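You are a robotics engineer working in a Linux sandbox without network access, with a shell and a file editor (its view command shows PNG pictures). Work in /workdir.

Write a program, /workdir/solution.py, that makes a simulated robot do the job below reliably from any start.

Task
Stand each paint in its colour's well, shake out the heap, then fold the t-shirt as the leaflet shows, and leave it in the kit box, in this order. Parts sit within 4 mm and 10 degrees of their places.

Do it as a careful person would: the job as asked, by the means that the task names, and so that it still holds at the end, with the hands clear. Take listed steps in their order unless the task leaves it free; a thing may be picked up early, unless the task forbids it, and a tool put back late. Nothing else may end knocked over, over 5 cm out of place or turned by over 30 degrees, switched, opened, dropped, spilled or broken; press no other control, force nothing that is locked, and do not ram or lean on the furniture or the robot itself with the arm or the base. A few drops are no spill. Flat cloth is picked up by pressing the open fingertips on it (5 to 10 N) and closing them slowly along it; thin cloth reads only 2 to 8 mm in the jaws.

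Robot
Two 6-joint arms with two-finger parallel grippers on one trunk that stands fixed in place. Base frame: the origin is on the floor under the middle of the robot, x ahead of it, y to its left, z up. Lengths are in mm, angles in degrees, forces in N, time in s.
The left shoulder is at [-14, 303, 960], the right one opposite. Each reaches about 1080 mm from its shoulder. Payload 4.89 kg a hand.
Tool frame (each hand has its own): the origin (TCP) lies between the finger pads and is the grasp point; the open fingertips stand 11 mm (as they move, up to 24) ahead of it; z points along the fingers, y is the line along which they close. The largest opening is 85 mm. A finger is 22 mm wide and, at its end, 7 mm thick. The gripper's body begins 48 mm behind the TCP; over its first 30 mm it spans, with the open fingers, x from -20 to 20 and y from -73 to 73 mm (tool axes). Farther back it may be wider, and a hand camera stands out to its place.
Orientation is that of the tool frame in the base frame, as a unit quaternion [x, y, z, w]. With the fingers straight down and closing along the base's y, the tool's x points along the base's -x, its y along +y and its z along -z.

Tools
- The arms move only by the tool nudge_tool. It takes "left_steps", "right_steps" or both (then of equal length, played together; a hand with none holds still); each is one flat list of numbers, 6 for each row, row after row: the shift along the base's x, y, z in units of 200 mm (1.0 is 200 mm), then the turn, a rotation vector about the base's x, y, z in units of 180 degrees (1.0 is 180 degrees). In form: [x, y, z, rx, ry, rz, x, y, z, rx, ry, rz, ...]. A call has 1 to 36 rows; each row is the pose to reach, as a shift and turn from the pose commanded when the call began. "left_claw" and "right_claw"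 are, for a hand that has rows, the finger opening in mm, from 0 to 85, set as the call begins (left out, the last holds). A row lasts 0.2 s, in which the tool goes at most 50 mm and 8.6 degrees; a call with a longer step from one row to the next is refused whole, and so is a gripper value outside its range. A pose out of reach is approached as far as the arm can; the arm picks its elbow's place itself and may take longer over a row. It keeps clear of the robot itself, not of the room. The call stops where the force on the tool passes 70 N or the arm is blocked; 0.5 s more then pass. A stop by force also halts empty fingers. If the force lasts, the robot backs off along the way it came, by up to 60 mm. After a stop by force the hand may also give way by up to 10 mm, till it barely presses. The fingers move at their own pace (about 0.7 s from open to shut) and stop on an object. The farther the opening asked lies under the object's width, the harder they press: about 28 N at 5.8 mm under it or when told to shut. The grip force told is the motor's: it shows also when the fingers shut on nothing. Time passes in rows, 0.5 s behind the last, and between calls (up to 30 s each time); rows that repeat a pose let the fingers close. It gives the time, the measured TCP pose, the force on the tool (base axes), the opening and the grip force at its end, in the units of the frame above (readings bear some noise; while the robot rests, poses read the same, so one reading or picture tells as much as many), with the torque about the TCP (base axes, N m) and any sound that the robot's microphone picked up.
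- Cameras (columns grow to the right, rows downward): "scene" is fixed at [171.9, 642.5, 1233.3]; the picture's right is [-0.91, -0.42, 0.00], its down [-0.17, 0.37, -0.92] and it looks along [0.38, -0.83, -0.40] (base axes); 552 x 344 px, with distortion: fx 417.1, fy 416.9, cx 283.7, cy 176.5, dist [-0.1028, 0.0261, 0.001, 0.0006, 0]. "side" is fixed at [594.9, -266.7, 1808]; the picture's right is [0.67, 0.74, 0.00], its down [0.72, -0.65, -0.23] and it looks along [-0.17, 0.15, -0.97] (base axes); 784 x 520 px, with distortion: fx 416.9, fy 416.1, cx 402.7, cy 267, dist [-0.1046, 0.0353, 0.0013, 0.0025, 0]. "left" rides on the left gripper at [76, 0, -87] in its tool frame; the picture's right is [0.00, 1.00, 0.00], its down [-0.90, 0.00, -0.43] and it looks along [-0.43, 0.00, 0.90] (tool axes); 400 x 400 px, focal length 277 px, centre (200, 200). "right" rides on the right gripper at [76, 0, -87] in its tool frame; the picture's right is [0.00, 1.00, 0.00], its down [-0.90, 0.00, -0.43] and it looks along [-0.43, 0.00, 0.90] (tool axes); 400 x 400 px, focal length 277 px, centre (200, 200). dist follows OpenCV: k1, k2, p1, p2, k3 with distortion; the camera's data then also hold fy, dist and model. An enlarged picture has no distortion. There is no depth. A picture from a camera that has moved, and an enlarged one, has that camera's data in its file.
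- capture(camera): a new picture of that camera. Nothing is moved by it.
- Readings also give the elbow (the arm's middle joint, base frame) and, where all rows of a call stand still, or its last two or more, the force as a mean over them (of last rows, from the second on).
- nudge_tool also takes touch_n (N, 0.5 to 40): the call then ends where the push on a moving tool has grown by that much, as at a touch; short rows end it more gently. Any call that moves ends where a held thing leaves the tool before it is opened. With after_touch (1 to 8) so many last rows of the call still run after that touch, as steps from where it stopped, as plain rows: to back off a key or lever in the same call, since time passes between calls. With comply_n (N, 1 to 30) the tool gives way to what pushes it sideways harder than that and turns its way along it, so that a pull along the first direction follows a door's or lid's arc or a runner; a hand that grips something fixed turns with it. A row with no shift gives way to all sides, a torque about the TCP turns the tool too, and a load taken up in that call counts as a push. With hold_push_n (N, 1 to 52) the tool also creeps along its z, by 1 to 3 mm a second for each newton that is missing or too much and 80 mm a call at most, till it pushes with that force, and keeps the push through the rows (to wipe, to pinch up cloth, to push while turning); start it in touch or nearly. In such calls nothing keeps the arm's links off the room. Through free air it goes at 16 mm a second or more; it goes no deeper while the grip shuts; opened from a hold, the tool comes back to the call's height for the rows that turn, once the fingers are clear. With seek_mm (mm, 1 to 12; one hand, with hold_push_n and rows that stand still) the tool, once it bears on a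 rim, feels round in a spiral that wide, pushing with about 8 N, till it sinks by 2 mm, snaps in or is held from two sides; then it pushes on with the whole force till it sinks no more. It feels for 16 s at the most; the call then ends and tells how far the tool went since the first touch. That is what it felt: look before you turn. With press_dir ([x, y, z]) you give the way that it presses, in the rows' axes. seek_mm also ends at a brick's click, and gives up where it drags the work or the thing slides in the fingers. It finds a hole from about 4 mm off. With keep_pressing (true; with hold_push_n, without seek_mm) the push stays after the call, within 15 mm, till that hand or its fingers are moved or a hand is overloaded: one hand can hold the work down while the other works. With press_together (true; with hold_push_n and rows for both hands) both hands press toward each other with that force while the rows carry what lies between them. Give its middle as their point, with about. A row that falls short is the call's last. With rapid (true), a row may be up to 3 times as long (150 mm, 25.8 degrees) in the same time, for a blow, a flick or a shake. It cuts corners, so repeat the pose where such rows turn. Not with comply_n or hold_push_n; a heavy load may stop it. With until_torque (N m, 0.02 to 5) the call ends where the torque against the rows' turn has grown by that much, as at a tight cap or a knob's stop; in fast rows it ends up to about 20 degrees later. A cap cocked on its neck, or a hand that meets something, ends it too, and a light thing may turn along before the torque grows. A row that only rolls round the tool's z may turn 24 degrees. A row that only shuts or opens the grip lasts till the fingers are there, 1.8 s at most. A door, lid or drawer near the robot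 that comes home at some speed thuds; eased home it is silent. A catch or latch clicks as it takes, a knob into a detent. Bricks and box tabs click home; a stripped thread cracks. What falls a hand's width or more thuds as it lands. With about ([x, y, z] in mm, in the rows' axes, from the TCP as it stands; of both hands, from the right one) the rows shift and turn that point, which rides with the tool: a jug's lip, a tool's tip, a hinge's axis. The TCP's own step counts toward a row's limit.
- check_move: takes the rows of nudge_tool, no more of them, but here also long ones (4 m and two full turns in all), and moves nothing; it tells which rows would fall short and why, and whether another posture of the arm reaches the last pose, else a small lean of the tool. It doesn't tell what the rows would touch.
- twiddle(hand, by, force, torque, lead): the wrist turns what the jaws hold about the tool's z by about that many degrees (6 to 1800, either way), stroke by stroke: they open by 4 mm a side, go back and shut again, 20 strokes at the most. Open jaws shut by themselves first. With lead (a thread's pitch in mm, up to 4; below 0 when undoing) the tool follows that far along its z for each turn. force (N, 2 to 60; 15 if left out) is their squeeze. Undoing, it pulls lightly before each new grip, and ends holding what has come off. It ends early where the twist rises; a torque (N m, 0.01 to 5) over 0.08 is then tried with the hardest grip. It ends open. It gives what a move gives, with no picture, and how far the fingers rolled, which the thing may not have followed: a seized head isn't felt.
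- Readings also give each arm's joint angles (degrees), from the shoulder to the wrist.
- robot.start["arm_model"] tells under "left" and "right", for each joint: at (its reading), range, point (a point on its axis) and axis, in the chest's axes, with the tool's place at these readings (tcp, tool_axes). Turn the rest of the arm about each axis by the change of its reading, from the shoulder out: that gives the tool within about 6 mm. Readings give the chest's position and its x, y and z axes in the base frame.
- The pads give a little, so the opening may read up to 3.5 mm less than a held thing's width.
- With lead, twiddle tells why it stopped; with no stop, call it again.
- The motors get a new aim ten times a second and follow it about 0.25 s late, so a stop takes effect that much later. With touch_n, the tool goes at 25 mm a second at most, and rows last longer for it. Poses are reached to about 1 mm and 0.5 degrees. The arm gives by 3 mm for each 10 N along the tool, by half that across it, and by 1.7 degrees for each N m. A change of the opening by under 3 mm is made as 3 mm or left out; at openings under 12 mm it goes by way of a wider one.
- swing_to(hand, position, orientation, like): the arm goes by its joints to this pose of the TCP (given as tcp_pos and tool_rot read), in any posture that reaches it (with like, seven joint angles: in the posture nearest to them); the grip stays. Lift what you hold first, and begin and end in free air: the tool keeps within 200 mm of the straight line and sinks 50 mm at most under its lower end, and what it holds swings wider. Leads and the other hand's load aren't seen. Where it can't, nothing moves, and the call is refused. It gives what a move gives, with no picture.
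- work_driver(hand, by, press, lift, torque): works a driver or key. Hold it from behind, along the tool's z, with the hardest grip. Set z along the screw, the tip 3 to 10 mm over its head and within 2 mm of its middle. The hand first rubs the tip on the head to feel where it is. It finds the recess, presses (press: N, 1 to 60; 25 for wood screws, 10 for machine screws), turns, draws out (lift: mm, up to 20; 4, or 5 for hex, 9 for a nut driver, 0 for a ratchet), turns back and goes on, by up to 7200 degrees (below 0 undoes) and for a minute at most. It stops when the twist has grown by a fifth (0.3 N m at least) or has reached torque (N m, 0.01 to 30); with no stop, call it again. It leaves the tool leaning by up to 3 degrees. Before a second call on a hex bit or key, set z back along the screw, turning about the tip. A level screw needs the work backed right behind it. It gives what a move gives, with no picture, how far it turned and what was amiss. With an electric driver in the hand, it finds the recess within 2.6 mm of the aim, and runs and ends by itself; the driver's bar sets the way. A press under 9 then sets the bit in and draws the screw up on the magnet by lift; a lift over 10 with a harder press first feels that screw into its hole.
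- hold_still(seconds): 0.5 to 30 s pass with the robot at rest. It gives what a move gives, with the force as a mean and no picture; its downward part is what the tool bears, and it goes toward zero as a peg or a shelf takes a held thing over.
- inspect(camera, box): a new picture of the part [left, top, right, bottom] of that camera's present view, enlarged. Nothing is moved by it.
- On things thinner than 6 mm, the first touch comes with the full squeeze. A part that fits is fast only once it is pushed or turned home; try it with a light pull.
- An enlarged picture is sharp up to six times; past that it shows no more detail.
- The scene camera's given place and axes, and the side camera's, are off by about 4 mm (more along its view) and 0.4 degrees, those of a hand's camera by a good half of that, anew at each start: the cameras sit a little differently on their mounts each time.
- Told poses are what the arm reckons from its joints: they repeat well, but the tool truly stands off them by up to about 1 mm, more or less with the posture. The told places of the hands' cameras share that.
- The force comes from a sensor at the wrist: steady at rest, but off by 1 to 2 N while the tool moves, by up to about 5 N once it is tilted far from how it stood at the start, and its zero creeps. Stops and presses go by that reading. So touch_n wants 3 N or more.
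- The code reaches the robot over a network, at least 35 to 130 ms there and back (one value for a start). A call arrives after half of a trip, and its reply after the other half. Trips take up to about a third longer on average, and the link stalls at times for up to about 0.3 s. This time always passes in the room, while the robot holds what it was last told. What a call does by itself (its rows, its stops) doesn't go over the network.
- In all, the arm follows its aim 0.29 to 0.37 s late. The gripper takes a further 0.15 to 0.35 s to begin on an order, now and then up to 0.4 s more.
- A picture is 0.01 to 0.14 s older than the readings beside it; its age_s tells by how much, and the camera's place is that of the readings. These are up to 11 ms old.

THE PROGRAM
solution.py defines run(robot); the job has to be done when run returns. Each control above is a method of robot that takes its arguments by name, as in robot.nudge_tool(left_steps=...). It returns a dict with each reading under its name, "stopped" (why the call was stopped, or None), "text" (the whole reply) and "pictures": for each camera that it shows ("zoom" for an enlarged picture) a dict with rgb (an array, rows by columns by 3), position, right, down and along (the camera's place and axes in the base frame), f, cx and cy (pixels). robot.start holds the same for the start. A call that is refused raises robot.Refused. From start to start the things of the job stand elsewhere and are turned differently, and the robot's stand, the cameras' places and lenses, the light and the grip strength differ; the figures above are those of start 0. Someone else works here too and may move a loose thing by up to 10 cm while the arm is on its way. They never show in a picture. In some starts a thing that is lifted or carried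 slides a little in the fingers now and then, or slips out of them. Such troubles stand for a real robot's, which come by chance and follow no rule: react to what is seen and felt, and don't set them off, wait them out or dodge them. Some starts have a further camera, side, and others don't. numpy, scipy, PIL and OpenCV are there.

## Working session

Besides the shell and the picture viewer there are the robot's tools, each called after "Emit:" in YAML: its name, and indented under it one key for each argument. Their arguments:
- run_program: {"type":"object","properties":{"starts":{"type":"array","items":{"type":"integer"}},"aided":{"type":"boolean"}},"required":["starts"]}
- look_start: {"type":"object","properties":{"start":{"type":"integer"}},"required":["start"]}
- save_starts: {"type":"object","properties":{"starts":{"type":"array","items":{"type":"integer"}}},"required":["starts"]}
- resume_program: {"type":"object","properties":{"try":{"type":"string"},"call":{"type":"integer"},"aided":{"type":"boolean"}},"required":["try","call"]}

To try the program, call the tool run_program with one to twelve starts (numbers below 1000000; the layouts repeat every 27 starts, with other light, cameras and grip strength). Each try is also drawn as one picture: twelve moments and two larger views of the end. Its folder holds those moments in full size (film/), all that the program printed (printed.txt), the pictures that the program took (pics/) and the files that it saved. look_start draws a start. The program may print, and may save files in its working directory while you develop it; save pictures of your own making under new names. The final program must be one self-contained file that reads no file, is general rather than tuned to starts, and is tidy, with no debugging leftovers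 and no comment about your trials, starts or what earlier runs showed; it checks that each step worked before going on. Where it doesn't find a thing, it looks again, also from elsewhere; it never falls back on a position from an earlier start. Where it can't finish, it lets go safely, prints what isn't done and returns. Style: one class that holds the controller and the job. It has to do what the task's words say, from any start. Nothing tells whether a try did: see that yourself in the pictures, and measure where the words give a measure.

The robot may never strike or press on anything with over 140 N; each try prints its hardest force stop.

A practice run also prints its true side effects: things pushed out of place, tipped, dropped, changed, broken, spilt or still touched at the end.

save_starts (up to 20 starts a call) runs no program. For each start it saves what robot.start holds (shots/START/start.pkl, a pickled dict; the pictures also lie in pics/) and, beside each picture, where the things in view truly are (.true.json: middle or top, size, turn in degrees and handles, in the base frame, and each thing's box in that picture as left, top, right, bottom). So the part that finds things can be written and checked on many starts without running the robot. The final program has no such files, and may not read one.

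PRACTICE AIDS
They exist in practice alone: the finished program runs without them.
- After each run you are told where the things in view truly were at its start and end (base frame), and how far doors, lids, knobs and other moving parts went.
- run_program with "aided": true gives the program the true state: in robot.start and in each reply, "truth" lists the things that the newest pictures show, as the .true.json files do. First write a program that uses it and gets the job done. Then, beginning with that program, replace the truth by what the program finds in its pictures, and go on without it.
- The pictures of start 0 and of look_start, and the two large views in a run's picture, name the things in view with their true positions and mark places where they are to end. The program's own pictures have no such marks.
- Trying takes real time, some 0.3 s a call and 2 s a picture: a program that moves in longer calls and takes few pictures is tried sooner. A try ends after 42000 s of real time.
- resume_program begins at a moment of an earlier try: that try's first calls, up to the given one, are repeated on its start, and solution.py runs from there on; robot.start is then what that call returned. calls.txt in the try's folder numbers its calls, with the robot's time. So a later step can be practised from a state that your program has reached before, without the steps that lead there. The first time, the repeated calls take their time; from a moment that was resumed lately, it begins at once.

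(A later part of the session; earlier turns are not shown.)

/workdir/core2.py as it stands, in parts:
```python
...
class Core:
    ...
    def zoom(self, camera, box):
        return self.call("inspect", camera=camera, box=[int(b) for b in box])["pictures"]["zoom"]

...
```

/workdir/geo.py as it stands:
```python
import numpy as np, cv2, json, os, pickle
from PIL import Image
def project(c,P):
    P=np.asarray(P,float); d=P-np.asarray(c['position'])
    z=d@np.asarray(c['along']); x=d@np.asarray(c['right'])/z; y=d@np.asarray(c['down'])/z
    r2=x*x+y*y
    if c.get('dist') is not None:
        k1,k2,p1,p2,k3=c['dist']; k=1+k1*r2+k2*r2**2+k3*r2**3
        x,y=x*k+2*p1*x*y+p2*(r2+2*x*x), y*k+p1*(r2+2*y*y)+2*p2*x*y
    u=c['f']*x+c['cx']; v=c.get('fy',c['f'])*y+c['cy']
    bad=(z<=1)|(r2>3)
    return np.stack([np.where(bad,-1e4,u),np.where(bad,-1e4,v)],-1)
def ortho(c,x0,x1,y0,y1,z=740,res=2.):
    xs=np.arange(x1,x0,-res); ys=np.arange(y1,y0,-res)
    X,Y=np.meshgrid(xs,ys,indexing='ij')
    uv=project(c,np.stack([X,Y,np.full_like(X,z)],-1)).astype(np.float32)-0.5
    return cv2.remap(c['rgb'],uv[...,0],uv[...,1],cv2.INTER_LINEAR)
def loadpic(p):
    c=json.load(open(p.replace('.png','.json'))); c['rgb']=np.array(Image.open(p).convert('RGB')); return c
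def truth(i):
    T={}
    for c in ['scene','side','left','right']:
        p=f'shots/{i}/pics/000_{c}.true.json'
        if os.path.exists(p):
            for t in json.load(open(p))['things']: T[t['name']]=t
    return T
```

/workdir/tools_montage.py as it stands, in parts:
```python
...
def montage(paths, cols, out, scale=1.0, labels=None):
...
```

```bash
cd /workdir && cat fake.py fake2.py
```

```text
# kinematic stand-in for the robot: catches errors, unreachable poses and near collisions before a real try
import sys, pickle, numpy as np, copy, cv2
from scipy.spatial.transform import Rotation as Rot
from core0 import ik
from geo import truth
import core2 as K
LAY=pickle.load(open('layouts.pkl','rb'))
class Refused(Exception): pass
def q_of(p,R):
    z=R[:,2]; lean=np.degrees(np.arccos(np.clip(-z[2],-1,1)))*K.unit(z[:2])
    x=Rot.from_rotvec([-lean[1],lean[0],0],degrees=True).apply(-R[:,0]); return K.vec(*p,K.bearing(x),*lean)
class Fake:
    Refused=Refused
    def __init__(s,i):
        s.start=pickle.load(open(f'shots/{i}/start.pkl','rb')); s.T=truth(i); s.start['truth']=list(s.T.values()); s.st={k:v for k,v in s.start.items() if k!='pictures'}
        s.lay=LAY[i]; s.warn=[]; s.n=0; s.cloth=None; s.tag=''
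        l=s.lay['leaf']; s.lc=K.vec(*l['centre'][:2]); a=l['yaw']+90; s.lf=np.array([K.heading(a),K.heading(a+90)])
        d,w=np.meshgrid(np.linspace(0,1,12),np.linspace(-210,210,18)); xy=s.lc+np.stack([-96+192*d,w],-1)@s.lf
        s.leaf=np.c_[xy.reshape(-1,2),(740+265*d).ravel(),np.zeros(d.size)][None]
        s.xf=min(l['centre'][0]-570,s.lay['B'][:,0].min()-15) if 'xf2' not in s.lay else s.lay['xf2']
    def w(s,*a): s.warn.append((s.n,s.tag[:14])+a)
    def nudge_tool(s,**kw):
        st=s.st=dict(s.st); st['stopped']=None; st['text']=''; n=0; Q={}; s.n+=1
        for h in('left','right'):
            p0=np.array(st[h+'_tcp_pos']); R0=Rot.from_quat(st[h+'_tool_rot']); Q[h]=[q_of(p0,R0.as_matrix())]
            if h+'_steps' not in kw: continue
            rows=np.array(kw[h+'_steps']).reshape(-1,6); assert np.isfinite(rows).all()
            if 'touch_n' in kw: rows=rows[:max(1,int(len(rows)*s.touch))]; st['stopped']='touch'
            n=len(rows); assert n<=36
            pp,Rp=p0,R0; m=3 if kw.get('rapid') else 1; q6=st[h+'_joint angles'][6]; Q[h]=[]; bad=None
            for r in rows:
                p=p0+r[:3]*200; R=Rot.from_rotvec(r[3:]*np.pi)*R0
                if np.linalg.norm(p-pp)>50*m or np.degrees((R*Rp.inv()).magnitude())>8.6*m: raise Refused('step')
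                pp,Rp=p,R; j=ik(h,p,R.as_matrix()); Q[h].append(q_of(p,R.as_matrix()))
                if j is None: bad=('unreachable',h,p.round().tolist()); continue
                j=j[0]
                if abs(j[5])>170 or abs(j[5]-q6)>90 or j[2]>152 or j[3]<-60 or not 15<j[4]<165: bad=('joint',h,p.round().tolist(),j.round().tolist())
                q6=j[5]; st[h+'_joint angles']=[j[0],j[1],0,*j[2:]]
            if bad: s.w(*bad)
            st[h+'_tcp_pos']=p.round(1).tolist(); st[h+'_tool_rot']=R.as_quat().tolist()
            if h+'_claw' in kw: st[h+'_opening']=max(kw[h+'_claw'],3)
            st[h+'_force']=[0,0,5. if p[2]<770 else 0.]
        B={h:K.arm(h,np.array(Q[h]))[2] for h in Q}
        g=K.gap(B['left'],B['right'])
        if g.min()<40: s.w('arms',int(g.min()),int(g.argmin()),len(g))
        for h in B:
            if h+'_steps' not in kw: continue
            g=K.gap(B[h][:,:18],B[h][:,36:])
            if g.min()<20: s.w('self',h,int(g.min()))
            g=K.gap(B[h],s.leaf)
            if g.min()<12: s.w('leaflet',h,int(g.min()))
            low=(B[h][:,24:,2]-B[h][:,24:,3]).min()
            if low<755: s.w('low',h,int(low))
        st['t']+=0.2*n+0.7
        return st
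    touch=0.3
    def render(s,h,size=400,box=(0,0,400,400)):
        R=Rot.from_quat(s.st[h+'_tool_rot']).as_matrix(); k=size/(box[2]-box[0])
        c=dict(position=np.array(s.st[h+'_tcp_pos'])+R@K.CAMERA,right=R[:,1],down=R@K.vec(-.903,0,-.43),along=R@K.vec(-.43,0,.903),f=277.*k,cx=(200.-box[0])*k,cy=(200.-box[1])*k)
        u,v=np.meshgrid(np.arange(size)+.5,np.arange(size)+.5); d=c['along']+((u-c['cx'])/c['f'])[...,None]*c['right']+((v-c['cy'])/c['f'])[...,None]*c['down']
        t=(740-c['position'][2])/np.minimum(d[...,2],-1e-3); P=c['position'][:2]+t[...,None]*d[...,:2]
        top=np.full((700,1000,3),(150,140,130),np.uint8); px=lambda P: np.int32(np.stack([(P[...,1]+600)/2,P[...,0]/2],-1))
        yl=min(s.lay['yl'],1050)
        cv2.fillPoly(top,[px(np.array([(s.xf,yl-1250),(s.xf+800,yl-1250),(s.xf+800,yl),(s.xf,yl)]))],(50,100,75))
        cv2.fillPoly(top,[px(s.lay['B'])],(220,215,200)); cv2.fillPoly(top,[px(s.lay['L'])],(220,215,200))
        if s.cloth is not None: cv2.fillPoly(top,[px(s.cloth)],(200,150,30))
        c['rgb']=cv2.remap(top,np.float32((P[...,1]+600)/2),np.float32(P[...,0]/2),cv2.INTER_LINEAR); return c
    def capture(s,camera):
        return {'pictures':{camera:s.render(camera) if camera in('left','right') else s.start['pictures'][camera]},'truth':list(s.T.values())}
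    def inspect(s,camera,box): return {'pictures':{'zoom':s.render(camera,600,box)}}
    def hold_still(s,seconds): return s.st
# kinematic stand-in with a drawn box and pots
from fake import *
import solution as S
RGB={'red':(190,40,40),'orange':(230,120,40),'green':(80,150,70),'blue':(60,100,200),'purple':(140,90,200),'black':(55,55,55)}
class Fake2(Fake):
    def __init__(s,i):
        super().__init__(i); b=s.T['kit box']; s.box=K.vec(*b['centre'][:2],b['yaw'])
        s.pots={k:S.local(s.box,K.vec(*s.T[k+' fabric paint']['centre'][:2])) for k in RGB}; s.held={}; s.cloth=None; s.touch=1.; s.margin=1e9
    def nudge_tool(s,**kw):
        kw=dict(kw); t=kw.pop('touch_n',None)
        before={h:s.q(h) for h in S.SIDE}
        for h in S.SIDE:
            q=before[h]
            if h+'_claw' in kw:
                s.held.pop(h,None)
                if kw[h+'_claw']<30 and q[2]<805:
                    l=S.local(s.box,q[:2])
                    for k,p in s.pots.items():
                        if S.norm(p-l)<6: s.held[h]=(k,); kw[h+'_claw']=30
                    if kw[h+'_claw']<5 and abs((abs(l)-S.BOX).max()+2.5)<6: s.held[h]=('box',S.local(q[[0,1,3]],s.box[:2]),s.box[2]-q[3]); kw[h+'_claw']=5
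        st=super().nudge_tool(**kw)
        for h,g in s.held.items():
            q=s.q(h)
            if g[0]=='box':
                s.box=K.vec(*S.put(q[[0,1,3]],g[1]),K.wrap(q[3]+g[2]))
                for r in np.array(kw.get(h+'_steps',[])).reshape(-1,6):
                    p=K.vec(*(before[h][:2]+200*r[:2]),before[h][3]+180*r[5]); b=K.vec(*S.put(p,g[1]),p[2]+g[2]); o=S.put(b,S.along(S.rectangle(S.BOX),20))
                    d=min(-cv2.pointPolygonTest(np.float32(s.lay['L']),tuple(x),True) for x in o); s.margin=min(s.margin,d)
                    if o[:,0].min()<s.xf-30: s.w('overhang',int(s.xf-o[:,0].min())); break
            else: s.pots[g[0]]=S.local(s.box,q[:2])
        return st
    def q(s,h): return q_of(np.array(s.st[h+'_tcp_pos']),Rot.from_quat(s.st[h+'_tool_rot']).as_matrix())
    def render(s,h,size=400,box=(0,0,400,400)):
        R=Rot.from_quat(s.st[h+'_tool_rot']).as_matrix(); k=size/(box[2]-box[0])
        c=dict(position=np.array(s.st[h+'_tcp_pos'])+R@K.CAMERA,right=R[:,1],down=R@K.vec(-.903,0,-.43),along=R@K.vec(-.43,0,.903),f=277.*k,cx=(200.-box[0])*k,cy=(200.-box[1])*k)
        u,v=np.meshgrid(np.arange(size)+.5,np.arange(size)+.5); d=c['along']+((u-c['cx'])/c['f'])[...,None]*c['right']+((v-c['cy'])/c['f'])[...,None]*c['down']
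        P=lambda z: c['position'][:2]+((z-c['position'][2])/np.minimum(d[...,2],-1e-3))[...,None]*d[...,:2]
        top=np.full((700,1000,3),(110,90,80),np.uint8); px=lambda P: np.int32(np.stack([(P[...,1]+600)/2,P[...,0]/2],-1))
        yl=max(min(s.lay['yl'],1050),830); xf=max(s.xf,184)
        cv2.fillPoly(top,[px(np.array([(xf,yl-1250),(xf+800,yl-1250),(xf+800,yl),(xf,yl)]))],(50,100,80))
        cv2.fillPoly(top,[px(s.lay['L'])],(200,200,195))
        if s.cloth is not None: cv2.fillPoly(top,[px(s.cloth)],(200,150,30))
        p=P(740); im=cv2.remap(top,np.float32((p[...,1]+600)/2),np.float32(p[...,0]/2),cv2.INTER_LINEAR)
        im[(abs(S.local(s.box,P(774)))<S.BOX).all(-1)]=(200,200,195)
        l=S.local(s.box,P(760))
        for w,col in zip(S.WELLS,RGB.values()): im[S.norm(l-w)<19.5]=col; im[S.norm(l-w)<16]=np.array(col)//2
        l=S.local(s.box,P(788))
        for k,w in s.pots.items(): im[S.norm(l-w)<15]=RGB[k]
        c['rgb']=cv2.GaussianBlur(im,(0,0),.7); return c
if __name__=='__main__':
    import traceback
    for k in (map(int,sys.argv[1:]) if len(sys.argv)>1 else range(27)):
        f=Fake2(k); j=S.Job(f)
        try: j.work()
        except Exception: print(k,traceback.format_exc()[-300:])
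        log=open('log.txt').read()
        print(k,round(f.st['t']),list(j.bias),'miss',log.count('MISS'),'slides',log.count('slid to'),'leaf',int(f.margin),[l[:22] for l in log.splitlines() if l.startswith('lane')],len(f.warn),'; '.join(' '.join(map(str,w))[:90] for w in f.warn[:3]))
```

```bash
cd /workdir && cat exp.py && sed -n '/^class/,$p' core2.py | head -220
```

```text
FAST = 85
HOLD = 280
#  start: lay end, slack, fold order, closing, hem pinch
VAR = {0: ('back', 5, 'cuff', 'perp', 'perp'), 20: ('plain', 5, 'hem', 'perp', 'wide'), 12: ('back', 30, 'three', 'perp', 'wide'),
       6: ('plain', 30, 'cuff', 'para', 'perp'), 3: ('back', 5, 'hem', 'para', 'wide'), 8: ('fling', 5, 'three', 'para', 'perp'),
       23: ('back', 15, 'cuff', 'perp', 'wide'), 14: ('plain', 15, 'hem', 'perp', 'perp'), 18: ('fling', 15, 'three', 'perp', 'perp'),
       7: ('back', 15, 'three', 'para', 'wide'), 1: ('fling', 5, 'cuff', 'para', 'wide'), 13: ('back', 5, 'hem', 'perp', 'perp')}
BOXES = {0: (421, -195), 20: (499, -127), 12: (359, -24), 6: (454, -55), 3: (600, -18), 8: (429, 59), 23: (550, 143), 14: (543, 123), 18: (461, 93), 7: (353, 42), 1: (463, 46), 13: (469, 41)}
MAP = grid((100, -100), (1100, 1200), 4)


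class Exp(Core):
    def pinch(self, hand, q, width=30, via=(), layers=2):
        for attempt in range(2):
            self.move({hand: [*via, q + 60 * RISE]}, claws={hand: width}, step=FAST, rest=1)
            via = ()
            zero = self.force(hand)[2]
            self.move({hand: [q + 12 * RISE, q + 5 * RISE, q + (0.5 * layers - attempt) * RISE]}, step=30)
            for _ in range(3):
                push = self.force(hand)[2] - zero
                self.log('pressed %.1f' % push)
                if push > 3: break
                self.move({hand: self.at(hand) - 1.5 * RISE})
            if width > 40 or attempt: self.grip({hand: 0}, 2, hold_push_n=7)
            else: self.grip({hand: 0})
            self.log('pinched')
            if self.state[hand + '_opening'] > 1.6: return True
        return False

    def spot(self, view):
        free = cv2.morphologyEx(green(sample(view, MAP, TABLE)).astype(np.uint8), cv2.MORPH_CLOSE, disc(3))
        self.room = 4 * (cv2.distanceTransform(free, cv2.DIST_L2, 5) - cv2.distanceTransform(1 - free, cv2.DIST_L2, 5))
        shape = along(OUTLINE + np.where(OUTLINE[:, 1:] > 300, (0, 15), 0), 30)
        places = grid((190, 150), (500, 750), 10).reshape(-1, 2)
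        best = None
        for angle in range(-20, 21, 10):
            frame = np.array([heading(angle + 90), heading(angle)])
            cell = np.int32((places[:, None] + shape @ frame - MAP[0, 0]) / 4)
            room = self.room[cell[..., 0].clip(0, 249), cell[..., 1].clip(0, 324)].min(1)
            far = norm(places + vec(-220, 420) @ frame - foot('right')[:2])
            tight = norm(places + vec(-220, 60) @ frame - vec(150, 400))
            near = norm(places + vec(0, 70) @ frame - foot('left')[:2])
            cost = 10 * np.maximum(28 - room, 0) + np.maximum(far - 960, 0) * 2 + np.maximum(far - 850, 0) * 0.2 + 0.2 * excess(330, near) + excess(220, near) + 0.6 * excess(220, tight) + abs(angle) * 0.8 - 0.2 * np.minimum(room, 50)
            k = cost.argmin()
            if best is None or cost[k] < best[0]: best = cost[k], places[k], angle, room[k], far[k], near[k]
        self.note('spot', best)
        self.neck, self.angle = best[1].astype(float), best[2]

    def pair(self, v, height, span, near=None):
        """Both hands across the working place, v from the collar line."""
        mid = self.neck + v * heading(self.angle)
        goals = {}
        for hand, s in SIDE.items():
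            xy = mid + s * span / 2 * heading(self.angle + 90)
            yaw = natural(hand, xy, self.angle - 90 * s - self.inward[hand])
            goals[hand] = stance(hand, xy, height, yaw, 30, goals.get('left'), near and near[hand])
        return goals

    def apart(self):
        return norm(tip_of(self.at('left')) - tip_of(self.at('right')))

    def shake(self, hands, way):
        now = {hand: self.at(hand) for hand in hands}
        self.play({hand: [now[hand] + k * vec(*way, 0, 0, 0) for k in (1, 0, 1, 0, 1, 0, 0)] for hand in hands}, rapid=True)

    def stretch(self, slack):
        q = self.at('left'); way = vec(*heading(self.angle + 90), 0, 0, 0, 0)
        r = self.move({'left': q + 90 * way}, step=10, touch_n=4); self.log('taut %d' % self.apart())
        self.move({'left': self.at('left') - (6 + slack) * way})
        return self.apart()

    def lay(self, span, depth, end='plain'):
        v0 = 72 + depth + 25
        keys = [(v0, depth + 25), (v0 - 45, depth - 20), (240, (depth + 46) / 2 - 15), (72 + 35, 46)]
        keys += {'plain': [(72, 12)], 'fling': [(72, 12)], 'back': [(42, 55), (72, 12)], 'high': [(72, 26)]}[end]
        way = []
        for v, z in keys[::-1]: way.insert(0, self.pair(v, z, span, way[0] if way else None))
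        self.move(way[0], rest=2)
        if end != 'high': self.snap('scene'); self.shirt()
        self.move({hand: [w[hand] for w in way[1:]] for hand in SIDE}, step=90 if end == 'fling' else 35); self.log('laid')

    def view(self, via=(), others={}, zoom=True):
        q = self.over(self.neck + 200 * heading(self.angle), 640)
        self.move({'left': [*via, q], **others}, claws={'left': 85}, step=FAST, rest=1)
        view = self.snap('left'); self.log('view')
        if zoom: self.zoom('left', (60, 0, 340, 270))
        return view, self.shirt()

    def release(self, hands, width=32):
        self.move({hand: self.at(hand) + 60 * RISE for hand in hands}, claws={hand: width for hand in hands}, wait=4, step=30)

    def carry(self, pick, place, yaw, width=30, arch=0.35, drop=8, layers=2, peek=False):
        q = on_table('left', pick, yaw, width)
        self.pinch('left', q, width, layers=layers)
        d = norm(place - pick); path = []
        last = stance('left', place, drop, q[3], near=q)
        for f in np.linspace(0, 1, int(d / 25) + 2)[1:]:
            p = q + (last - q) * min(1, 1.5 * f)
            p[:3] = vec(*(pick + (place - pick) * f), TABLE + drop * f + max(arch * d, 14) * np.sin(np.pi * f)) - 24 * axes(p)[:, 2]
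            path.append(p)
        if peek:
            k = int(len(path) * .65)
            self.move({'left': path[:k]}); self.snap('scene'); self.snap('side'); path = path[k:]
        self.move({'left': path}); self.log('carried')
        self.release(['left']); self.snap('side'); self.shirt()

    def mask(self, view, xy):
        m = yellow(sample(view, xy, TABLE + 5)).astype(np.uint8)
        n, label, stats, _ = cv2.connectedComponentsWithStats(m)
        return label == 1 + stats[1:, 4].argmax()

    def run(self):
        box = self.truth['kit box']; t = self.shirt()
        k = min(BOXES, key=lambda k: norm(vec(*BOXES[k]) - box['centre'][:2])); end, slack, order, closing, hemgrip = VAR[k]; self.note('variant', k, VAR[k])
        ctr = vec(*t['centre'][:2]); a = bearing(vec(*t['neck'][:2]) - ctr)
        self.move({'left': self.over((470, 520), 720), 'right': stance('right', ctr + vec(-130, -60), 310, 0)}, step=FAST, rest=1)
        self.spot(self.snap('left')); self.snap('right'); t = self.shirt()
        out = a + 10
        q = on_table('right', vec(*t['own_corners'][2][:2]) - 27 * heading(out), out + 25, 30)
        self.inward = {'right': wrap(out + 180 - q[3]), 'left': 0}
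        if not self.pinch('right', q, via=[q + vec(-30, -20, 150, 0, 0, 0)]): return
        hang = vec(500, 30); yaw = -60
        eye = lambda b: pose(hang - 200 * heading(b), 990, b, 60)
        way = [q]
        for xy, z, y in [(ctr - (0, 50), 230, q[3]), (ctr - (90, 60), 550, q[3]), (vec(hang[0] + 80, ctr[1] - 60), 640, -10), (hang, 700, -30)]:
            way.append(stance('right', xy, z, y, near=way[-1]))
        self.move({'right': way[1:]})
        self.shake(['right'], (0, 0, -70)); self.log('shaken')
        self.move({'left': [pose((600, 420), 1080, -60, 30), eye(-115)]}, step=FAST, rest=3)
        self.snap('left'); self.shirt()
        self.move({'left': eye(-75)}, rest=1); self.snap('left'); self.snap('scene'); t = self.shirt()
        tip = vec(*min(t['own_corners'], key=lambda p: p[2]))
        g = pose(tip[:2], tip[2] + 16, -85, 60); g[:3] -= 4 * axes(g)[:, 2]
        self.move({'left': [g - vec(*(80 * heading(-85)), 10, 0, 0, 0), g]}, step=35); self.snap('left'); self.shirt()
        self.grip({'left': 0}); self.log('air grasp'); self.snap('left')
        span = self.apart() - 10
        goal = self.pair(HOLD, 420, span)
        mid = {'right': (self.at('right') + goal['right']) / 2, 'left': (self.at('left') + goal['left']) / 2 + vec(0, 0, 0, 0, 0, 0)}
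        self.move({hand: [mid[hand], goal[hand]] for hand in SIDE}); self.log('pair')
        span = self.stretch(5)
        self.shake(list(SIDE), (-70, 0, 25)); self.snap('scene'); self.shirt()
        self.lay(span, 320, 'high')
        self.release(['left'], 40)
        view, t = self.view()
        p = vec(*t['own_corners'][3][:2])
        if norm(p - self.neck - 72 * heading(self.angle) - span / 2 * heading(self.angle + 90)) < 70: self.note('had the cuff already')
        xy = grid(p - 45, p + 45, 2); m = yellow(sample(view, xy, TABLE + 4)) & (norm(xy - p) < 45)
        inw = unit(xy[m].mean(0) - p)
        q = on_table('left', p + 26 * inw, bearing(inw) + 25, 30, self.at('right')); self.inward['left'] = wrap(bearing(inw) - q[3])
        if not self.pinch('left', q): return
        span = min(self.apart(), 410)
        goal = self.pair(HOLD, 420, span)
        self.move({hand: [self.at(hand) + 110 * RISE, goal[hand]] for hand in SIDE}); self.log('pair')
        span = self.stretch(slack)
        self.shake(list(SIDE), (-70, 0, 25))
        self.lay(span, 335, end)
        self.release(list(SIDE))
        view, t = self.view(via=[self.at('left') + vec(60, 0, 120, 0, 0, 0)], others={'right': [self.at('right') + vec(60, -150, 120, 0, 0, 0), pose((560, -520), 1100, 0)]})
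        if t['lies_open'] < 0.55: return
        C = np.array(t['own_corners'])[:, :2]
        hem, cuffs = C[:2].mean(0), C[2:].mean(0)
        ev = unit(hem - cuffs); eu = vec(-ev[1], ev[0]); o = cuffs - 64 * ev
        P = lambda u, v: o + u * eu + v * ev
        U = lambda p: vec((p - o) @ eu, (p - o) @ ev)
        corner = lambda s, lo: max(C[lo:lo + 2], key=lambda p: s * (p @ eu))
        self.note('frame', [U(p).round() for p in C])
        for s in (1, -1):
            c = corner(s, 0)
            if s * U(c)[0] < 135:
                g = c - 18 * s * eu - 18 * ev
                self.carry(g, P(s * 137, 382), bearing(s * eu + ev), arch=0, drop=2)
                view, t = self.view(zoom=False); C = np.array(t['own_corners'])[:, :2]
        yaw = bearing(ev) + (0 if closing == 'perp' else 90)
        top, foot_ = (88, 88) if hemgrip == 'perp' else (92, 80)
        length = (U(C[0])[1] + U(C[1])[1]) / 2
        for s in (-1, 1):
            hp = U(corner(s, 0)) - (s * 12, 22); cp = U(corner(s, 2)) + (-s * 34, 33)
            def mirror(p, a, b):
                a, b = vec(s * a, 0), vec(s * b, 396); d = unit(b - a)
                return P(*(2 * (a + d * ((p - a) @ d)) - p))
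            H = (P(*hp), mirror(hp, top, foot_)); K = (P(*cp), mirror(cp, top, foot_))
            if order == 'cuff': steps = [K, H]
            elif order == 'hem': steps = [H, K]
            else:
                first = mirror(cp, top, 135)
                steps = [(K[0], first), H, (first, K[1])]
            for i, (pick, place) in enumerate(steps):
                if i == 1:
                    C2 = np.array(self.truth['yellow t-shirt']['own_corners'])[:, :2]
                    j = min(range(4), key=lambda j: norm(C[j] - corner(s, 2 if order == 'hem' else 0)))
                    pick = pick + C2[j] - C[j]
                self.carry(pick, place, yaw, drop=8 if s < 0 else 12, layers=2 if i < 2 else 5)
            view, t = self.view(); C = np.array(t['own_corners'])[:, :2] if s > 0 else np.array([p if (p - o) @ eu > 100 else c for p, c in zip(np.array(t['own_corners'])[:, :2], C)])
        uv = grid((-150, -80), (150, 470), 2); m = self.mask(view, o + uv[..., :1] * eu + uv[..., 1:] * ev)
        centre = uv[m][:, 0].mean(); band = m & (abs(uv[..., 0] - centre) < 60)
        v0, v1 = np.percentile(uv[band][:, 1], [0.5, 99.5]); self.note('strip', centre, v0, v1, m.sum() * 4 / (v1 - v0))
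        inset = 8 if hemgrip == 'perp' else 18
        self.carry(P(centre, v1 - inset), P(centre, 2 * (v0 + 216) - v1 + inset), bearing(ev) + (90 if hemgrip == 'perp' else 0), width=36 if hemgrip == 'perp' else 64, drop=16, layers=3, peek=True)
        view, t = self.view()
        m = self.mask(view, o + uv[..., :1] * eu + uv[..., 1:] * ev)
        centre = uv[m][:, 0].mean(); band = m & (abs(uv[..., 0] - centre) < 30)
        v0, v1 = np.percentile(uv[band][:, 1], [0.5, 99.5]); self.note('packet', centre, v0, v1, m.sum() * 4 / (v1 - v0))
        box = self.truth['kit box']; ey = heading(box['yaw'] + 90); c = vec(*box['centre'][:2]) - 25 * ey
        turn = wrap(bearing(ey) - bearing(ev))
        options = [(y, y + d) for y in (bearing(ev) + 90, bearing(ev) - 90) for d in (turn - 360, turn, turn + 360)]
        pick = P(centre, v1 - 14)
        y0, y1 = min(options, key=lambda y: max(abs(y[0] - outward('left', pick) - 15), abs(y[1] - outward('left', c) - 12), 125) + abs(y[1] - y[0]) * .05)
        q = on_table('left', pick, y0, 50, period=360)
        self.pinch('left', q, 50, layers=8)
        top = lambda v, z, y: stance('left', P(centre, v), z, y)
        self.move({'left': [top(v1 - 60, 90, y0), top(v1 - 150, 200, y0), top(v1 - 170, 320, y0)]}, step=35); self.snap('scene'); self.shirt()
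        inbox = lambda d, z: stance('left', c + d * ey, 5 + z, y1)
        self.move({'left': inbox(112, 320)}, step=35, rest=2); self.snap('scene'); self.snap('side'); self.log('over box')
        self.move({'left': [inbox(112, 225), inbox(75, 175), inbox(-60, 50), inbox(-96, 14)]}, step=25); self.log('in box')
        self.release(['left'], 40)
        self.move({'left': self.over(c, 420)}, claws={'left': 85}, step=FAST, rest=1); self.snap('left'); self.snap('scene'); self.shirt(); self.note(self.truth['yellow t-shirt'])


def run(robot):
    e = Exp(robot)
    try:
        e.run()
    except Exception:
        import traceback; e.note(traceback.format_exc()); print('EXC')
class Core:
    def __init__(self, robot):
        self.robot = robot
        self.state = robot.start
        self.t0 = time.time()
        self.truth = {t['name']: t for t in robot.start.get('truth', [])}
        self.file = open('log.txt', 'w')

    def note(self, *a):
        print(*a, file=self.file, flush=True)

    def log(self, s):
        st = self.state
        self.note(f"[{st['t']:.1f}s real {time.time()-self.t0:.0f}] {s} " + ' '.join(f"{h[0].upper()}{self.at(h).round().astype(int).tolist()} o{st[h+'_opening']} F{st[h+'_force']}" for h in SIDE))

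    def shirt(self):
        t = self.truth.get('yellow t-shirt')
        if t: self.note('    shirt', np.int32(t['own_corners']).tolist(), t['neck'], t['lies_open'], t['top_z'])
        return t

    def call(self, name, **args):
        reply = getattr(self.robot, name)(**args)
        if "left_tcp_pos" in reply:
            self.state = reply
        if reply.get('truth'): self.truth.update({t['name']: t for t in reply['truth']})
        if reply.get('stopped'): self.note('  stopped:', reply['stopped'][:90])
        return reply

    def at(self, hand):
        frame = Rotation.from_quat(self.state[hand + "_tool_rot"]).as_matrix()
        lean = np.degrees(np.arccos(np.clip(-frame[2, 2], -1, 1))) * unit(frame[:2, 2])
        ahead = Rotation.from_rotvec([-lean[1], lean[0], 0], degrees=True).apply(-frame[:, 0])
        joints = self.state[hand + "_joint angles"]
        near = SIDE[hand] * (joints[6] - joints[0])
        return vec(*self.state[hand + "_tcp_pos"], near + wrap(bearing(ahead) - near), *lean)

    def force(self, hand):
        return vec(*self.state[hand + "_force"])

    def play(self, paths, claws=None, **options):
        origins = {hand: self.at(hand) for hand in paths}
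        for first in range(0, len(next(iter(paths.values()))), 36):
            args = dict(options)
            for hand, path in paths.items():
                origin, rows = path[first - 1] if first else origins[hand], np.array(path[first:first + 36])
                turns = Rotation.from_matrix(axes(rows) @ axes(origin).T).as_rotvec() / np.pi
                args[hand + "_steps"] = np.c_[(rows - origin)[:, :3] / 200, turns].ravel().tolist()
                if claws and hand in claws:
                    args[hand + "_claw"] = float(claws[hand])
            reply = self.call("nudge_tool", **args)
            if reply["stopped"]:
                return reply
        for h in paths:
            e = self.at(h) - paths[h][-1]
            if np.abs(e).max() > 6 and 'hold_push_n' not in options: self.note('  SHORT', h, e.round())
        return reply

    def move(self, goals, step=45, claws=None, wait=0, rest=0, **options):
        goals = {hand: goal if isinstance(goal, list) else [goal] for hand, goal in goals.items()}
        paths = {hand: [self.at(hand)] * (wait + 1) for hand in goals}
        turn = 8.2 * max(1, step / 45)
        for k in range(max(map(len, goals.values()))):
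            legs = {hand: goal[min(k, len(goal) - 1)] - paths[hand][-1] for hand, goal in goals.items()}
            rows = int(1 + max(max(norm(d[:3]) / step, (abs(d[3]) + norm(d[4:])) / turn) for d in legs.values()))
            for hand, leg in legs.items():
                paths[hand] += list(paths[hand][-1] + np.outer(np.arange(1, rows + 1) / rows, leg))
        if step > 48:
            options["rapid"] = True
        return self.play({hand: path[1:] + path[-1:] * rest for hand, path in paths.items()}, claws, **options)

    def grip(self, claws, rows=1, **options):
        for hand, opening in claws.items():
            options.update({hand + "_claw": float(opening), hand + "_steps": [0.0] * 6 * rows})
        return self.call("nudge_tool", **options)

    def snap(self, camera):
        return self.call("capture", camera=camera)["pictures"][camera]

    def zoom(self, camera, box):
        return self.call("inspect", camera=camera, box=[int(b) for b in box])["pictures"]["zoom"]

    def over(self, xy, height, yaw=0, lean=-12):
        q = pose(xy, TABLE + height, yaw, lean)
        q[:3] -= axes(q) @ CAMERA
        return q
```

```bash
cd /workdir && ls runs && ls runs/007_start*/ | head -40 && cat tools_montage.py lg.py geo.py && ls view | tail -30
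```

```text
003_start1
004_start1
005_start0
005_start14
005_start2
005_start20
005_start23
005_start7
006_start0
006_start1
006_start12
006_start13
006_start14
006_start18
006_start19
006_start2
006_start22
006_start23
006_start7
006_start8
007_start0
007_start1
007_start12
007_start13
007_start14
007_start18
007_start20
007_start23
007_start3
007_start6
007_start7
007_start8
008_start27
008_start29
008_start30
008_start34
008_start35
008_start37
008_start38
008_start41
008_start44
008_start46
008_start47
008_start50
runs/007_start0/:
calls.txt
film
film.png
log.txt
pics
printed.txt
solution.py

runs/007_start1/:
calls.txt
film
film.png
log.txt
pics
printed.txt
solution.py

runs/007_start12/:
calls.txt
film
film.png
log.txt
pics
printed.txt
solution.py

runs/007_start13/:
calls.txt
film
film.png
log.txt
pics
printed.txt
solution.py

runs/007_start14/:
calls.txt
film
film.png
import sys, numpy as np
from PIL import Image, ImageDraw
def montage(paths, cols, out, scale=1.0, labels=None):
    ims=[Image.open(p).convert('RGB') if isinstance(p,str) else Image.fromarray(p) for p in paths]
    w=int(max(i.width for i in ims)*scale); h=int(max(i.height for i in ims)*scale)
    rows=(len(ims)+cols-1)//cols
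    M=Image.new('RGB',(w*cols,h*rows))
    for k,im in enumerate(ims):
        im=im.resize((int(im.width*scale),int(im.height*scale)),Image.LANCZOS)
        d=ImageDraw.Draw(im); d.text((3,3),str(labels[k]) if labels else str(k),fill=(255,255,0))
        M.paste(im,((k%cols)*w,(k//cols)*h))
    M.save(out)
import sys,re
for d in sys.argv[2:]:
    print('==',d)
    n=int(sys.argv[1]); out=[]; last=None
    for l in open(f'runs/{d}/log.txt'):
        l=l.rstrip()
        if l.startswith('spot'): continue
        if 'shirt' in l:
            l=l.replace(', ',',').replace('.0,',',').replace('.0]',']').replace('    shirt','  S')
            if l==last: continue
            last=l
        else:
            l=re.sub(r' real \d+','',l); l=re.sub(r' F\[[^\]]*\]','',l).replace(', ',',')
            if 'pressed' in l: l=l.split(' L[')[0]
        out.append(l[:120])
    print('\n'.join(out[:n]))
import numpy as np, cv2, json, os, pickle
from PIL import Image
def project(c,P):
    P=np.asarray(P,float); d=P-np.asarray(c['position'])
    z=d@np.asarray(c['along']); x=d@np.asarray(c['right'])/z; y=d@np.asarray(c['down'])/z
    r2=x*x+y*y
    if c.get('dist') is not None:
        k1,k2,p1,p2,k3=c['dist']; k=1+k1*r2+k2*r2**2+k3*r2**3
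        x,y=x*k+2*p1*x*y+p2*(r2+2*x*x), y*k+p1*(r2+2*y*y)+2*p2*x*y
    u=c['f']*x+c['cx']; v=c.get('fy',c['f'])*y+c['cy']
    bad=(z<=1)|(r2>3)
    return np.stack([np.where(bad,-1e4,u),np.where(bad,-1e4,v)],-1)
def ortho(c,x0,x1,y0,y1,z=740,res=2.):
    xs=np.arange(x1,x0,-res); ys=np.arange(y1,y0,-res)
    X,Y=np.meshgrid(xs,ys,indexing='ij')
    uv=project(c,np.stack([X,Y,np.full_like(X,z)],-1)).astype(np.float32)-0.5
    return cv2.remap(c['rgb'],uv[...,0],uv[...,1],cv2.INTER_LINEAR)
def loadpic(p):
    c=json.load(open(p.replace('.png','.json'))); c['rgb']=np.array(Image.open(p).convert('RGB')); return c
def truth(i):
    T={}
    for c in ['scene','side','left','right']:
        p=f'shots/{i}/pics/000_{c}.true.json'
        if os.path.exists(p):
            for t in json.load(open(p))['things']: T[t['name']]=t
    return T
a.png
b.png
m.png
```

```bash
cd /workdir && python lg.py 70 007_start0 007_start23 && ls runs/007_start0/pics | grep png | tr '\n' ' '
```

```text
== 007_start0
  S [[794,-280,741],[867,-277,741],[917,-382,741],[823,-200,741]] [956,-308,745] 0.2 851.0
variant 0 ('back',5,'cuff','perp','perp')
[6.2s] pressed 7.2
[12.0s] pinched L[526,520,1359,0,-12,0] o85.1 R[891,-377,767,17,0,0] o1.7
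[20.6s] shaken L[526,520,1359,0,-12,0] o85.1 R[492,22,1459,-30,18,18] o0.0
  S [[794,-280,741],[885,-323,742],[979,-402,741],[824,-200,741]] [926,-358,742] 0.25 817.0
  stopped: stopped in row 18 (left hand): the force on the tool passed its limit at 151 N (the readin
[33.8s] air grasp L[756,-160,772,-84,6,-59] o0.0 R[492,22,1459,-30,18,18] o0.0
[39.0s] pair L[519,683,1184,-90,0,0] o0.0 R[520,-63,1183,-65,0,0] o0.0
[43.3s] taut 835 L[520,772,1184,-90,0,0] o0.0 R[520,-63,1183,-65,0,0] o0.0
[54.0s] laid L[314,723,789,-90,-8,-1] o0.0 R[312,-102,790,-65,0,0] o0.0
[59.2s] view L[495,310,1279,0,-12,0] o85.1 R[312,-103,790,-65,0,0] o0.0
[63.6s] pressed 3.8
[69.3s] pinched L[844,-184,769,-71,9,-25] o2.6 R[312,-103,790,-65,0,0] o0.0
[77.0s] pair L[520,516,1182,160,0,0] o2.6 R[520,105,1183,-65,0,0] o0.0
[81.3s] taut 500 L[520,606,1181,160,0,0] o2.6 R[520,105,1183,-65,0,0] o0.0
  S [[619,552,768],[616,600,741],[522,580,741],[684,548,1085]] [659,482,873] 0.21 1106.0
[92.5s] laid L[317,558,775,160,-14,-7] o2.6 R[311,65,776,-65,0,0] o0.0
[99.2s] view L[496,309,1278,0,-12,0] o85.1 R[560,-520,1101,0,0,0] o32.0
  S [[544,543,758],[544,589,741],[442,579,741],[309,540,750]] [489,468,743] 0.29 801.0
== 007_start23
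  S [[869,10,741],[942,11,741],[987,-97,741],[901,88,745]] [1029,-25,745] 0.21 851.0
variant 23 ('back',15,'cuff','perp','wide')
[5.4s] pressed 2.9
[6.3s] pressed 5.2
[12.0s] pinched L[526,520,1359,0,-12,0] o85.1 R[964,-90,768,14,14,3] o1.6
[14.5s] pressed 9.4
[16.4s] pinched L[526,520,1359,0,-12,0] o85.1 R[965,-90,770,14,14,4] o2.0
[24.2s] shaken L[526,520,1359,0,-12,0] o85.1 R[492,21,1457,-30,18,19] o2.0
  S [[497,-11,1266],[479,6,1312],[509,-76,1101],[430,113,1047]] [536,35,1006] 0.16 1444.0
  S [[497,-11,1266],[479,6,1312],[509,-76,1101],[430,113,1047]] [536,35,1006] 0.15 1444.0
  S [[498,-13,1266],[479,5,1312],[509,-78,1102],[432,102,1047]] [537,31,1006] 0.15 1444.0
[38.9s] air grasp L[430,117,1066,-85,5,-60] o2.3 R[492,22,1457,-30,18,19] o2.0
[42.8s] pair L[649,710,1184,-100,0,0] o2.0 R[569,328,1180,-75,34,13] o2.0
  stopped: stopped in row 10 (left hand): the force on the tool changed by as much as was asked; the
[47.6s] taut 469 L[665,797,1184,-100,0,0] o2.0 R[569,330,1179,-75,34,13] o2.0
  S [[585,465,1022],[551,386,1042],[669,442,861],[647,773,1150]] [692,673,954] 0.27 1171.0
[56.5s] laid L[452,785,790,-100,-8,-1] o2.0 R[371,332,790,-75,0,0] o1.6
[61.6s] view L[593,535,1279,0,-12,0] o85.1 R[371,331,790,-75,0,0] o1.6
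  S [[493,432,745],[464,380,742],[694,400,751],[361,609,744]] [598,632,770] 0.56 781.0
[65.3s] pressed 8.1
[67.2s] pinched L[384,597,767,-6,0,0] o4.9 R[371,331,790,-75,0,0] o1.6
[70.3s] pair L[639,652,1180,-75,0,0] o4.9 R[594,372,1177,-75,-1,48] o1.6
[74.6s] taut 356 L[654,741,1181,-75,0,0] o4.9 R[593,372,1176,-75,-1,48] o1.6
  S [[705,396,931],[708,354,980],[751,407,752],[793,689,1104]] [821,614,885] 0.22 1118.0
[85.8s] laid L[440,723,776,-75,0,0] o4.9 R[384,391,777,-75,-7,5] o1.6
[92.0s] view L[592,535,1280,0,-12,0] o84.8 R[559,-521,1100,0,0,0] o31.7
  S [[491,435,742],[457,410,742],[692,412,747],[436,758,744]] [628,661,752] 0.6 785.0
frame [array([  9.,231.]),array([ -9.,269.]),array([196.,153.]),array([-196., -25.])]
[96.1s] pressed 13.5
[101.8s] pinched L[486,460,768,106,0,0] o6.5 R[559,-520,1100,0,0,0] o31.7
[104.2s] carried L[529,240,769,106,0,0] o2.0 R[559,-520,1101,0,0,0] o31.7
  SHORT left [-1. -1. -8.  0. -0. -0.]
  S [[533,236,743],[510,211,742],[727,268,747],[373,523,746]] [608,490,758] 0.58 781.0
[110.8s] view L[593,535,1279,0,-12,0] o85.1 R[560,-520,1100,0,0,0] o31.7
[114.6s] pressed 11.2
[120.3s] pinched L[535,218,769,17,0,0] o18.7 R[559,-520,1100,0,0,0] o31.7
  SHORT left [16.  5. 10.  2.  3. -1.]
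[123.4s] carried L[317,376,773,18,-22,4] o25.2 R[559,-521,1100,0,0,0] o31.7
  SHORT left [-18.  -5. -15.  -3.  -3.   1.]
  S [[309,418,742],[280,390,739],[459,300,758],[414,653,745]] [553,442,762] 0.42 791.0
[128.0s] view L[594,536,1278,0,-12,0] o84.8 R[560,-520,1100,0,0,0] o31.7
  S [[309,418,742],[280,390,739],[459,300,759],[414,653,745]] [553,442,762] 0.42 791.0
[131.8s] pressed 6.0
[133.2s] pinched L[428,609,767,61,0,0] o3.6 R[559,-520,1100,0,0,0] o31.7
[134.7s] carried L[501,568,770,61,0,0] o3.6 R[560,-520,1100,0,0,0] o31.7
  S [[310,422,742],[280,400,738],[460,302,760],[505,616,752]] [566,424,751] 0.41 789.0
  stopped: stopped in row 3 (left hand): the force on the tool passed its limit at 83 N (the readings
[140.1s] pressed 4.4
[141.5s] pinched L[302,415,799,61,-16,-28] o2.0 R[560,-520,1100,0,0,0] o31.7
  stopped: stopped in row 7 (left hand): the force on the tool passed its limit at 140 N (the reading
[143.7s] carried L[395,357,798,61,0,0] o1.6 R[559,-521,1100,0,0,0] o31.7
  S [[327,414,742],[316,378,746],[471,296,758],[503,620,752]] [571,428,749] 0.43 798.0
[149.0s] view L[594,536,1279,0,-12,0] o85.1 R[560,-520,1100,0,0,0] o31.7
  SHORT left [ 3. -0.  7. -0. -1.  0.]
[152.9s] pressed 22.5
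  stopped: stopped in row 1 (left hand): the force on the tool passed its limit at 121 N (the reading
[154.2s] pinched L[415,287,769,61,-1,0] o0.0 R[559,-520,1100,0,0,0] o31.7
[156.8s] pressed 15.2
[158.5s] pinched L[415,288,769,61,0,0] o0.0 R[560,-520,1100,0,0,0] o31.7
  stopped: stopped in row 3 (left hand): the held thing left the tool; the commanded pose is now the
[159.4s] carried L[452,264,807,61,0,0] o0.0 R[560,-520,1100,0,0,0] o31.7
  S [[326,414,742],[309,380,747],[471,296,758],[503,620,752]] [571,428,749] 0.44 799.0
[165.0s] pressed 13.0
[170.7s] pinched L[328,440,771,61,-12,-23] o4.3 R[560,-520,1100,0,0,0] o31.7
[175.3s] carried L[714,201,772,61,-1,0] o2.0 R[560,-520,1100,0,0,0] o31.7
  S [[532,231,783],[544,196,781],[597,204,747],[607,477,773]] [672,350,744] 0.33 805.0
[180.3s] view L[592,535,1279,0,-12,0] o85.1 R[560,-520,1100,0,0,0] o32.0
strip 111.714226 118.0 401.8199999999997 63.519131844126626
  SHORT left [ 2. -0.  8.  0.  1. -0.]
[184.2s] pressed 19.3
000_left.png 000_right.png 000_scene.png 000_side.png 002_left.png 003_right.png 014_left.png 016_left.png 017_scene.png 019_left.png 022_left.png 029_scene.png 036_left.png 037_zoom.png 050_scene.png 055_left.png 056_zoom.png 
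```

View /workdir/runs/007_start0/film.png

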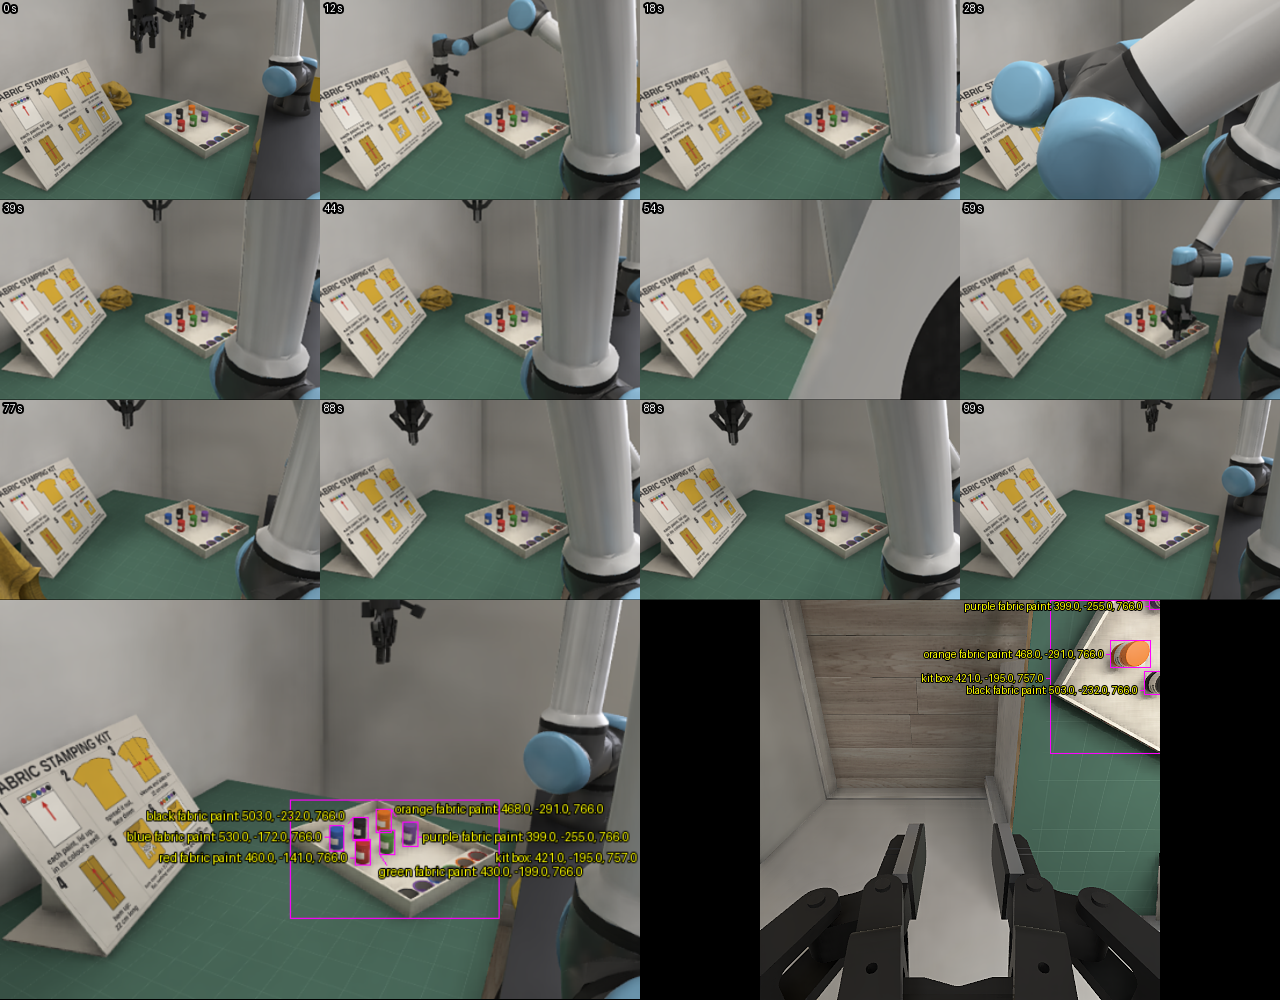

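```bash
cd /workdir && cat > /tmp/m.py <<'E'
import glob,sys
sys.path.insert(0,'/workdir')
from tools_montage import montage
ps=[];ls=[]
for d in sorted(glob.glob('runs/007_*')):
    z=sorted(glob.glob(d+'/pics/*zoom.png'))[:3]
    for p in z: ps.append(p); ls.append(d[9:]+' '+p[-12:-9])
print(len(ps))
montage(ps,7,'view/m.png',scale=0.42,labels=ls)
from PIL import Image
print(Image.open('view/m.png').size)
E
python /tmp/m.py
```

```text
21
(1176, 504)
```

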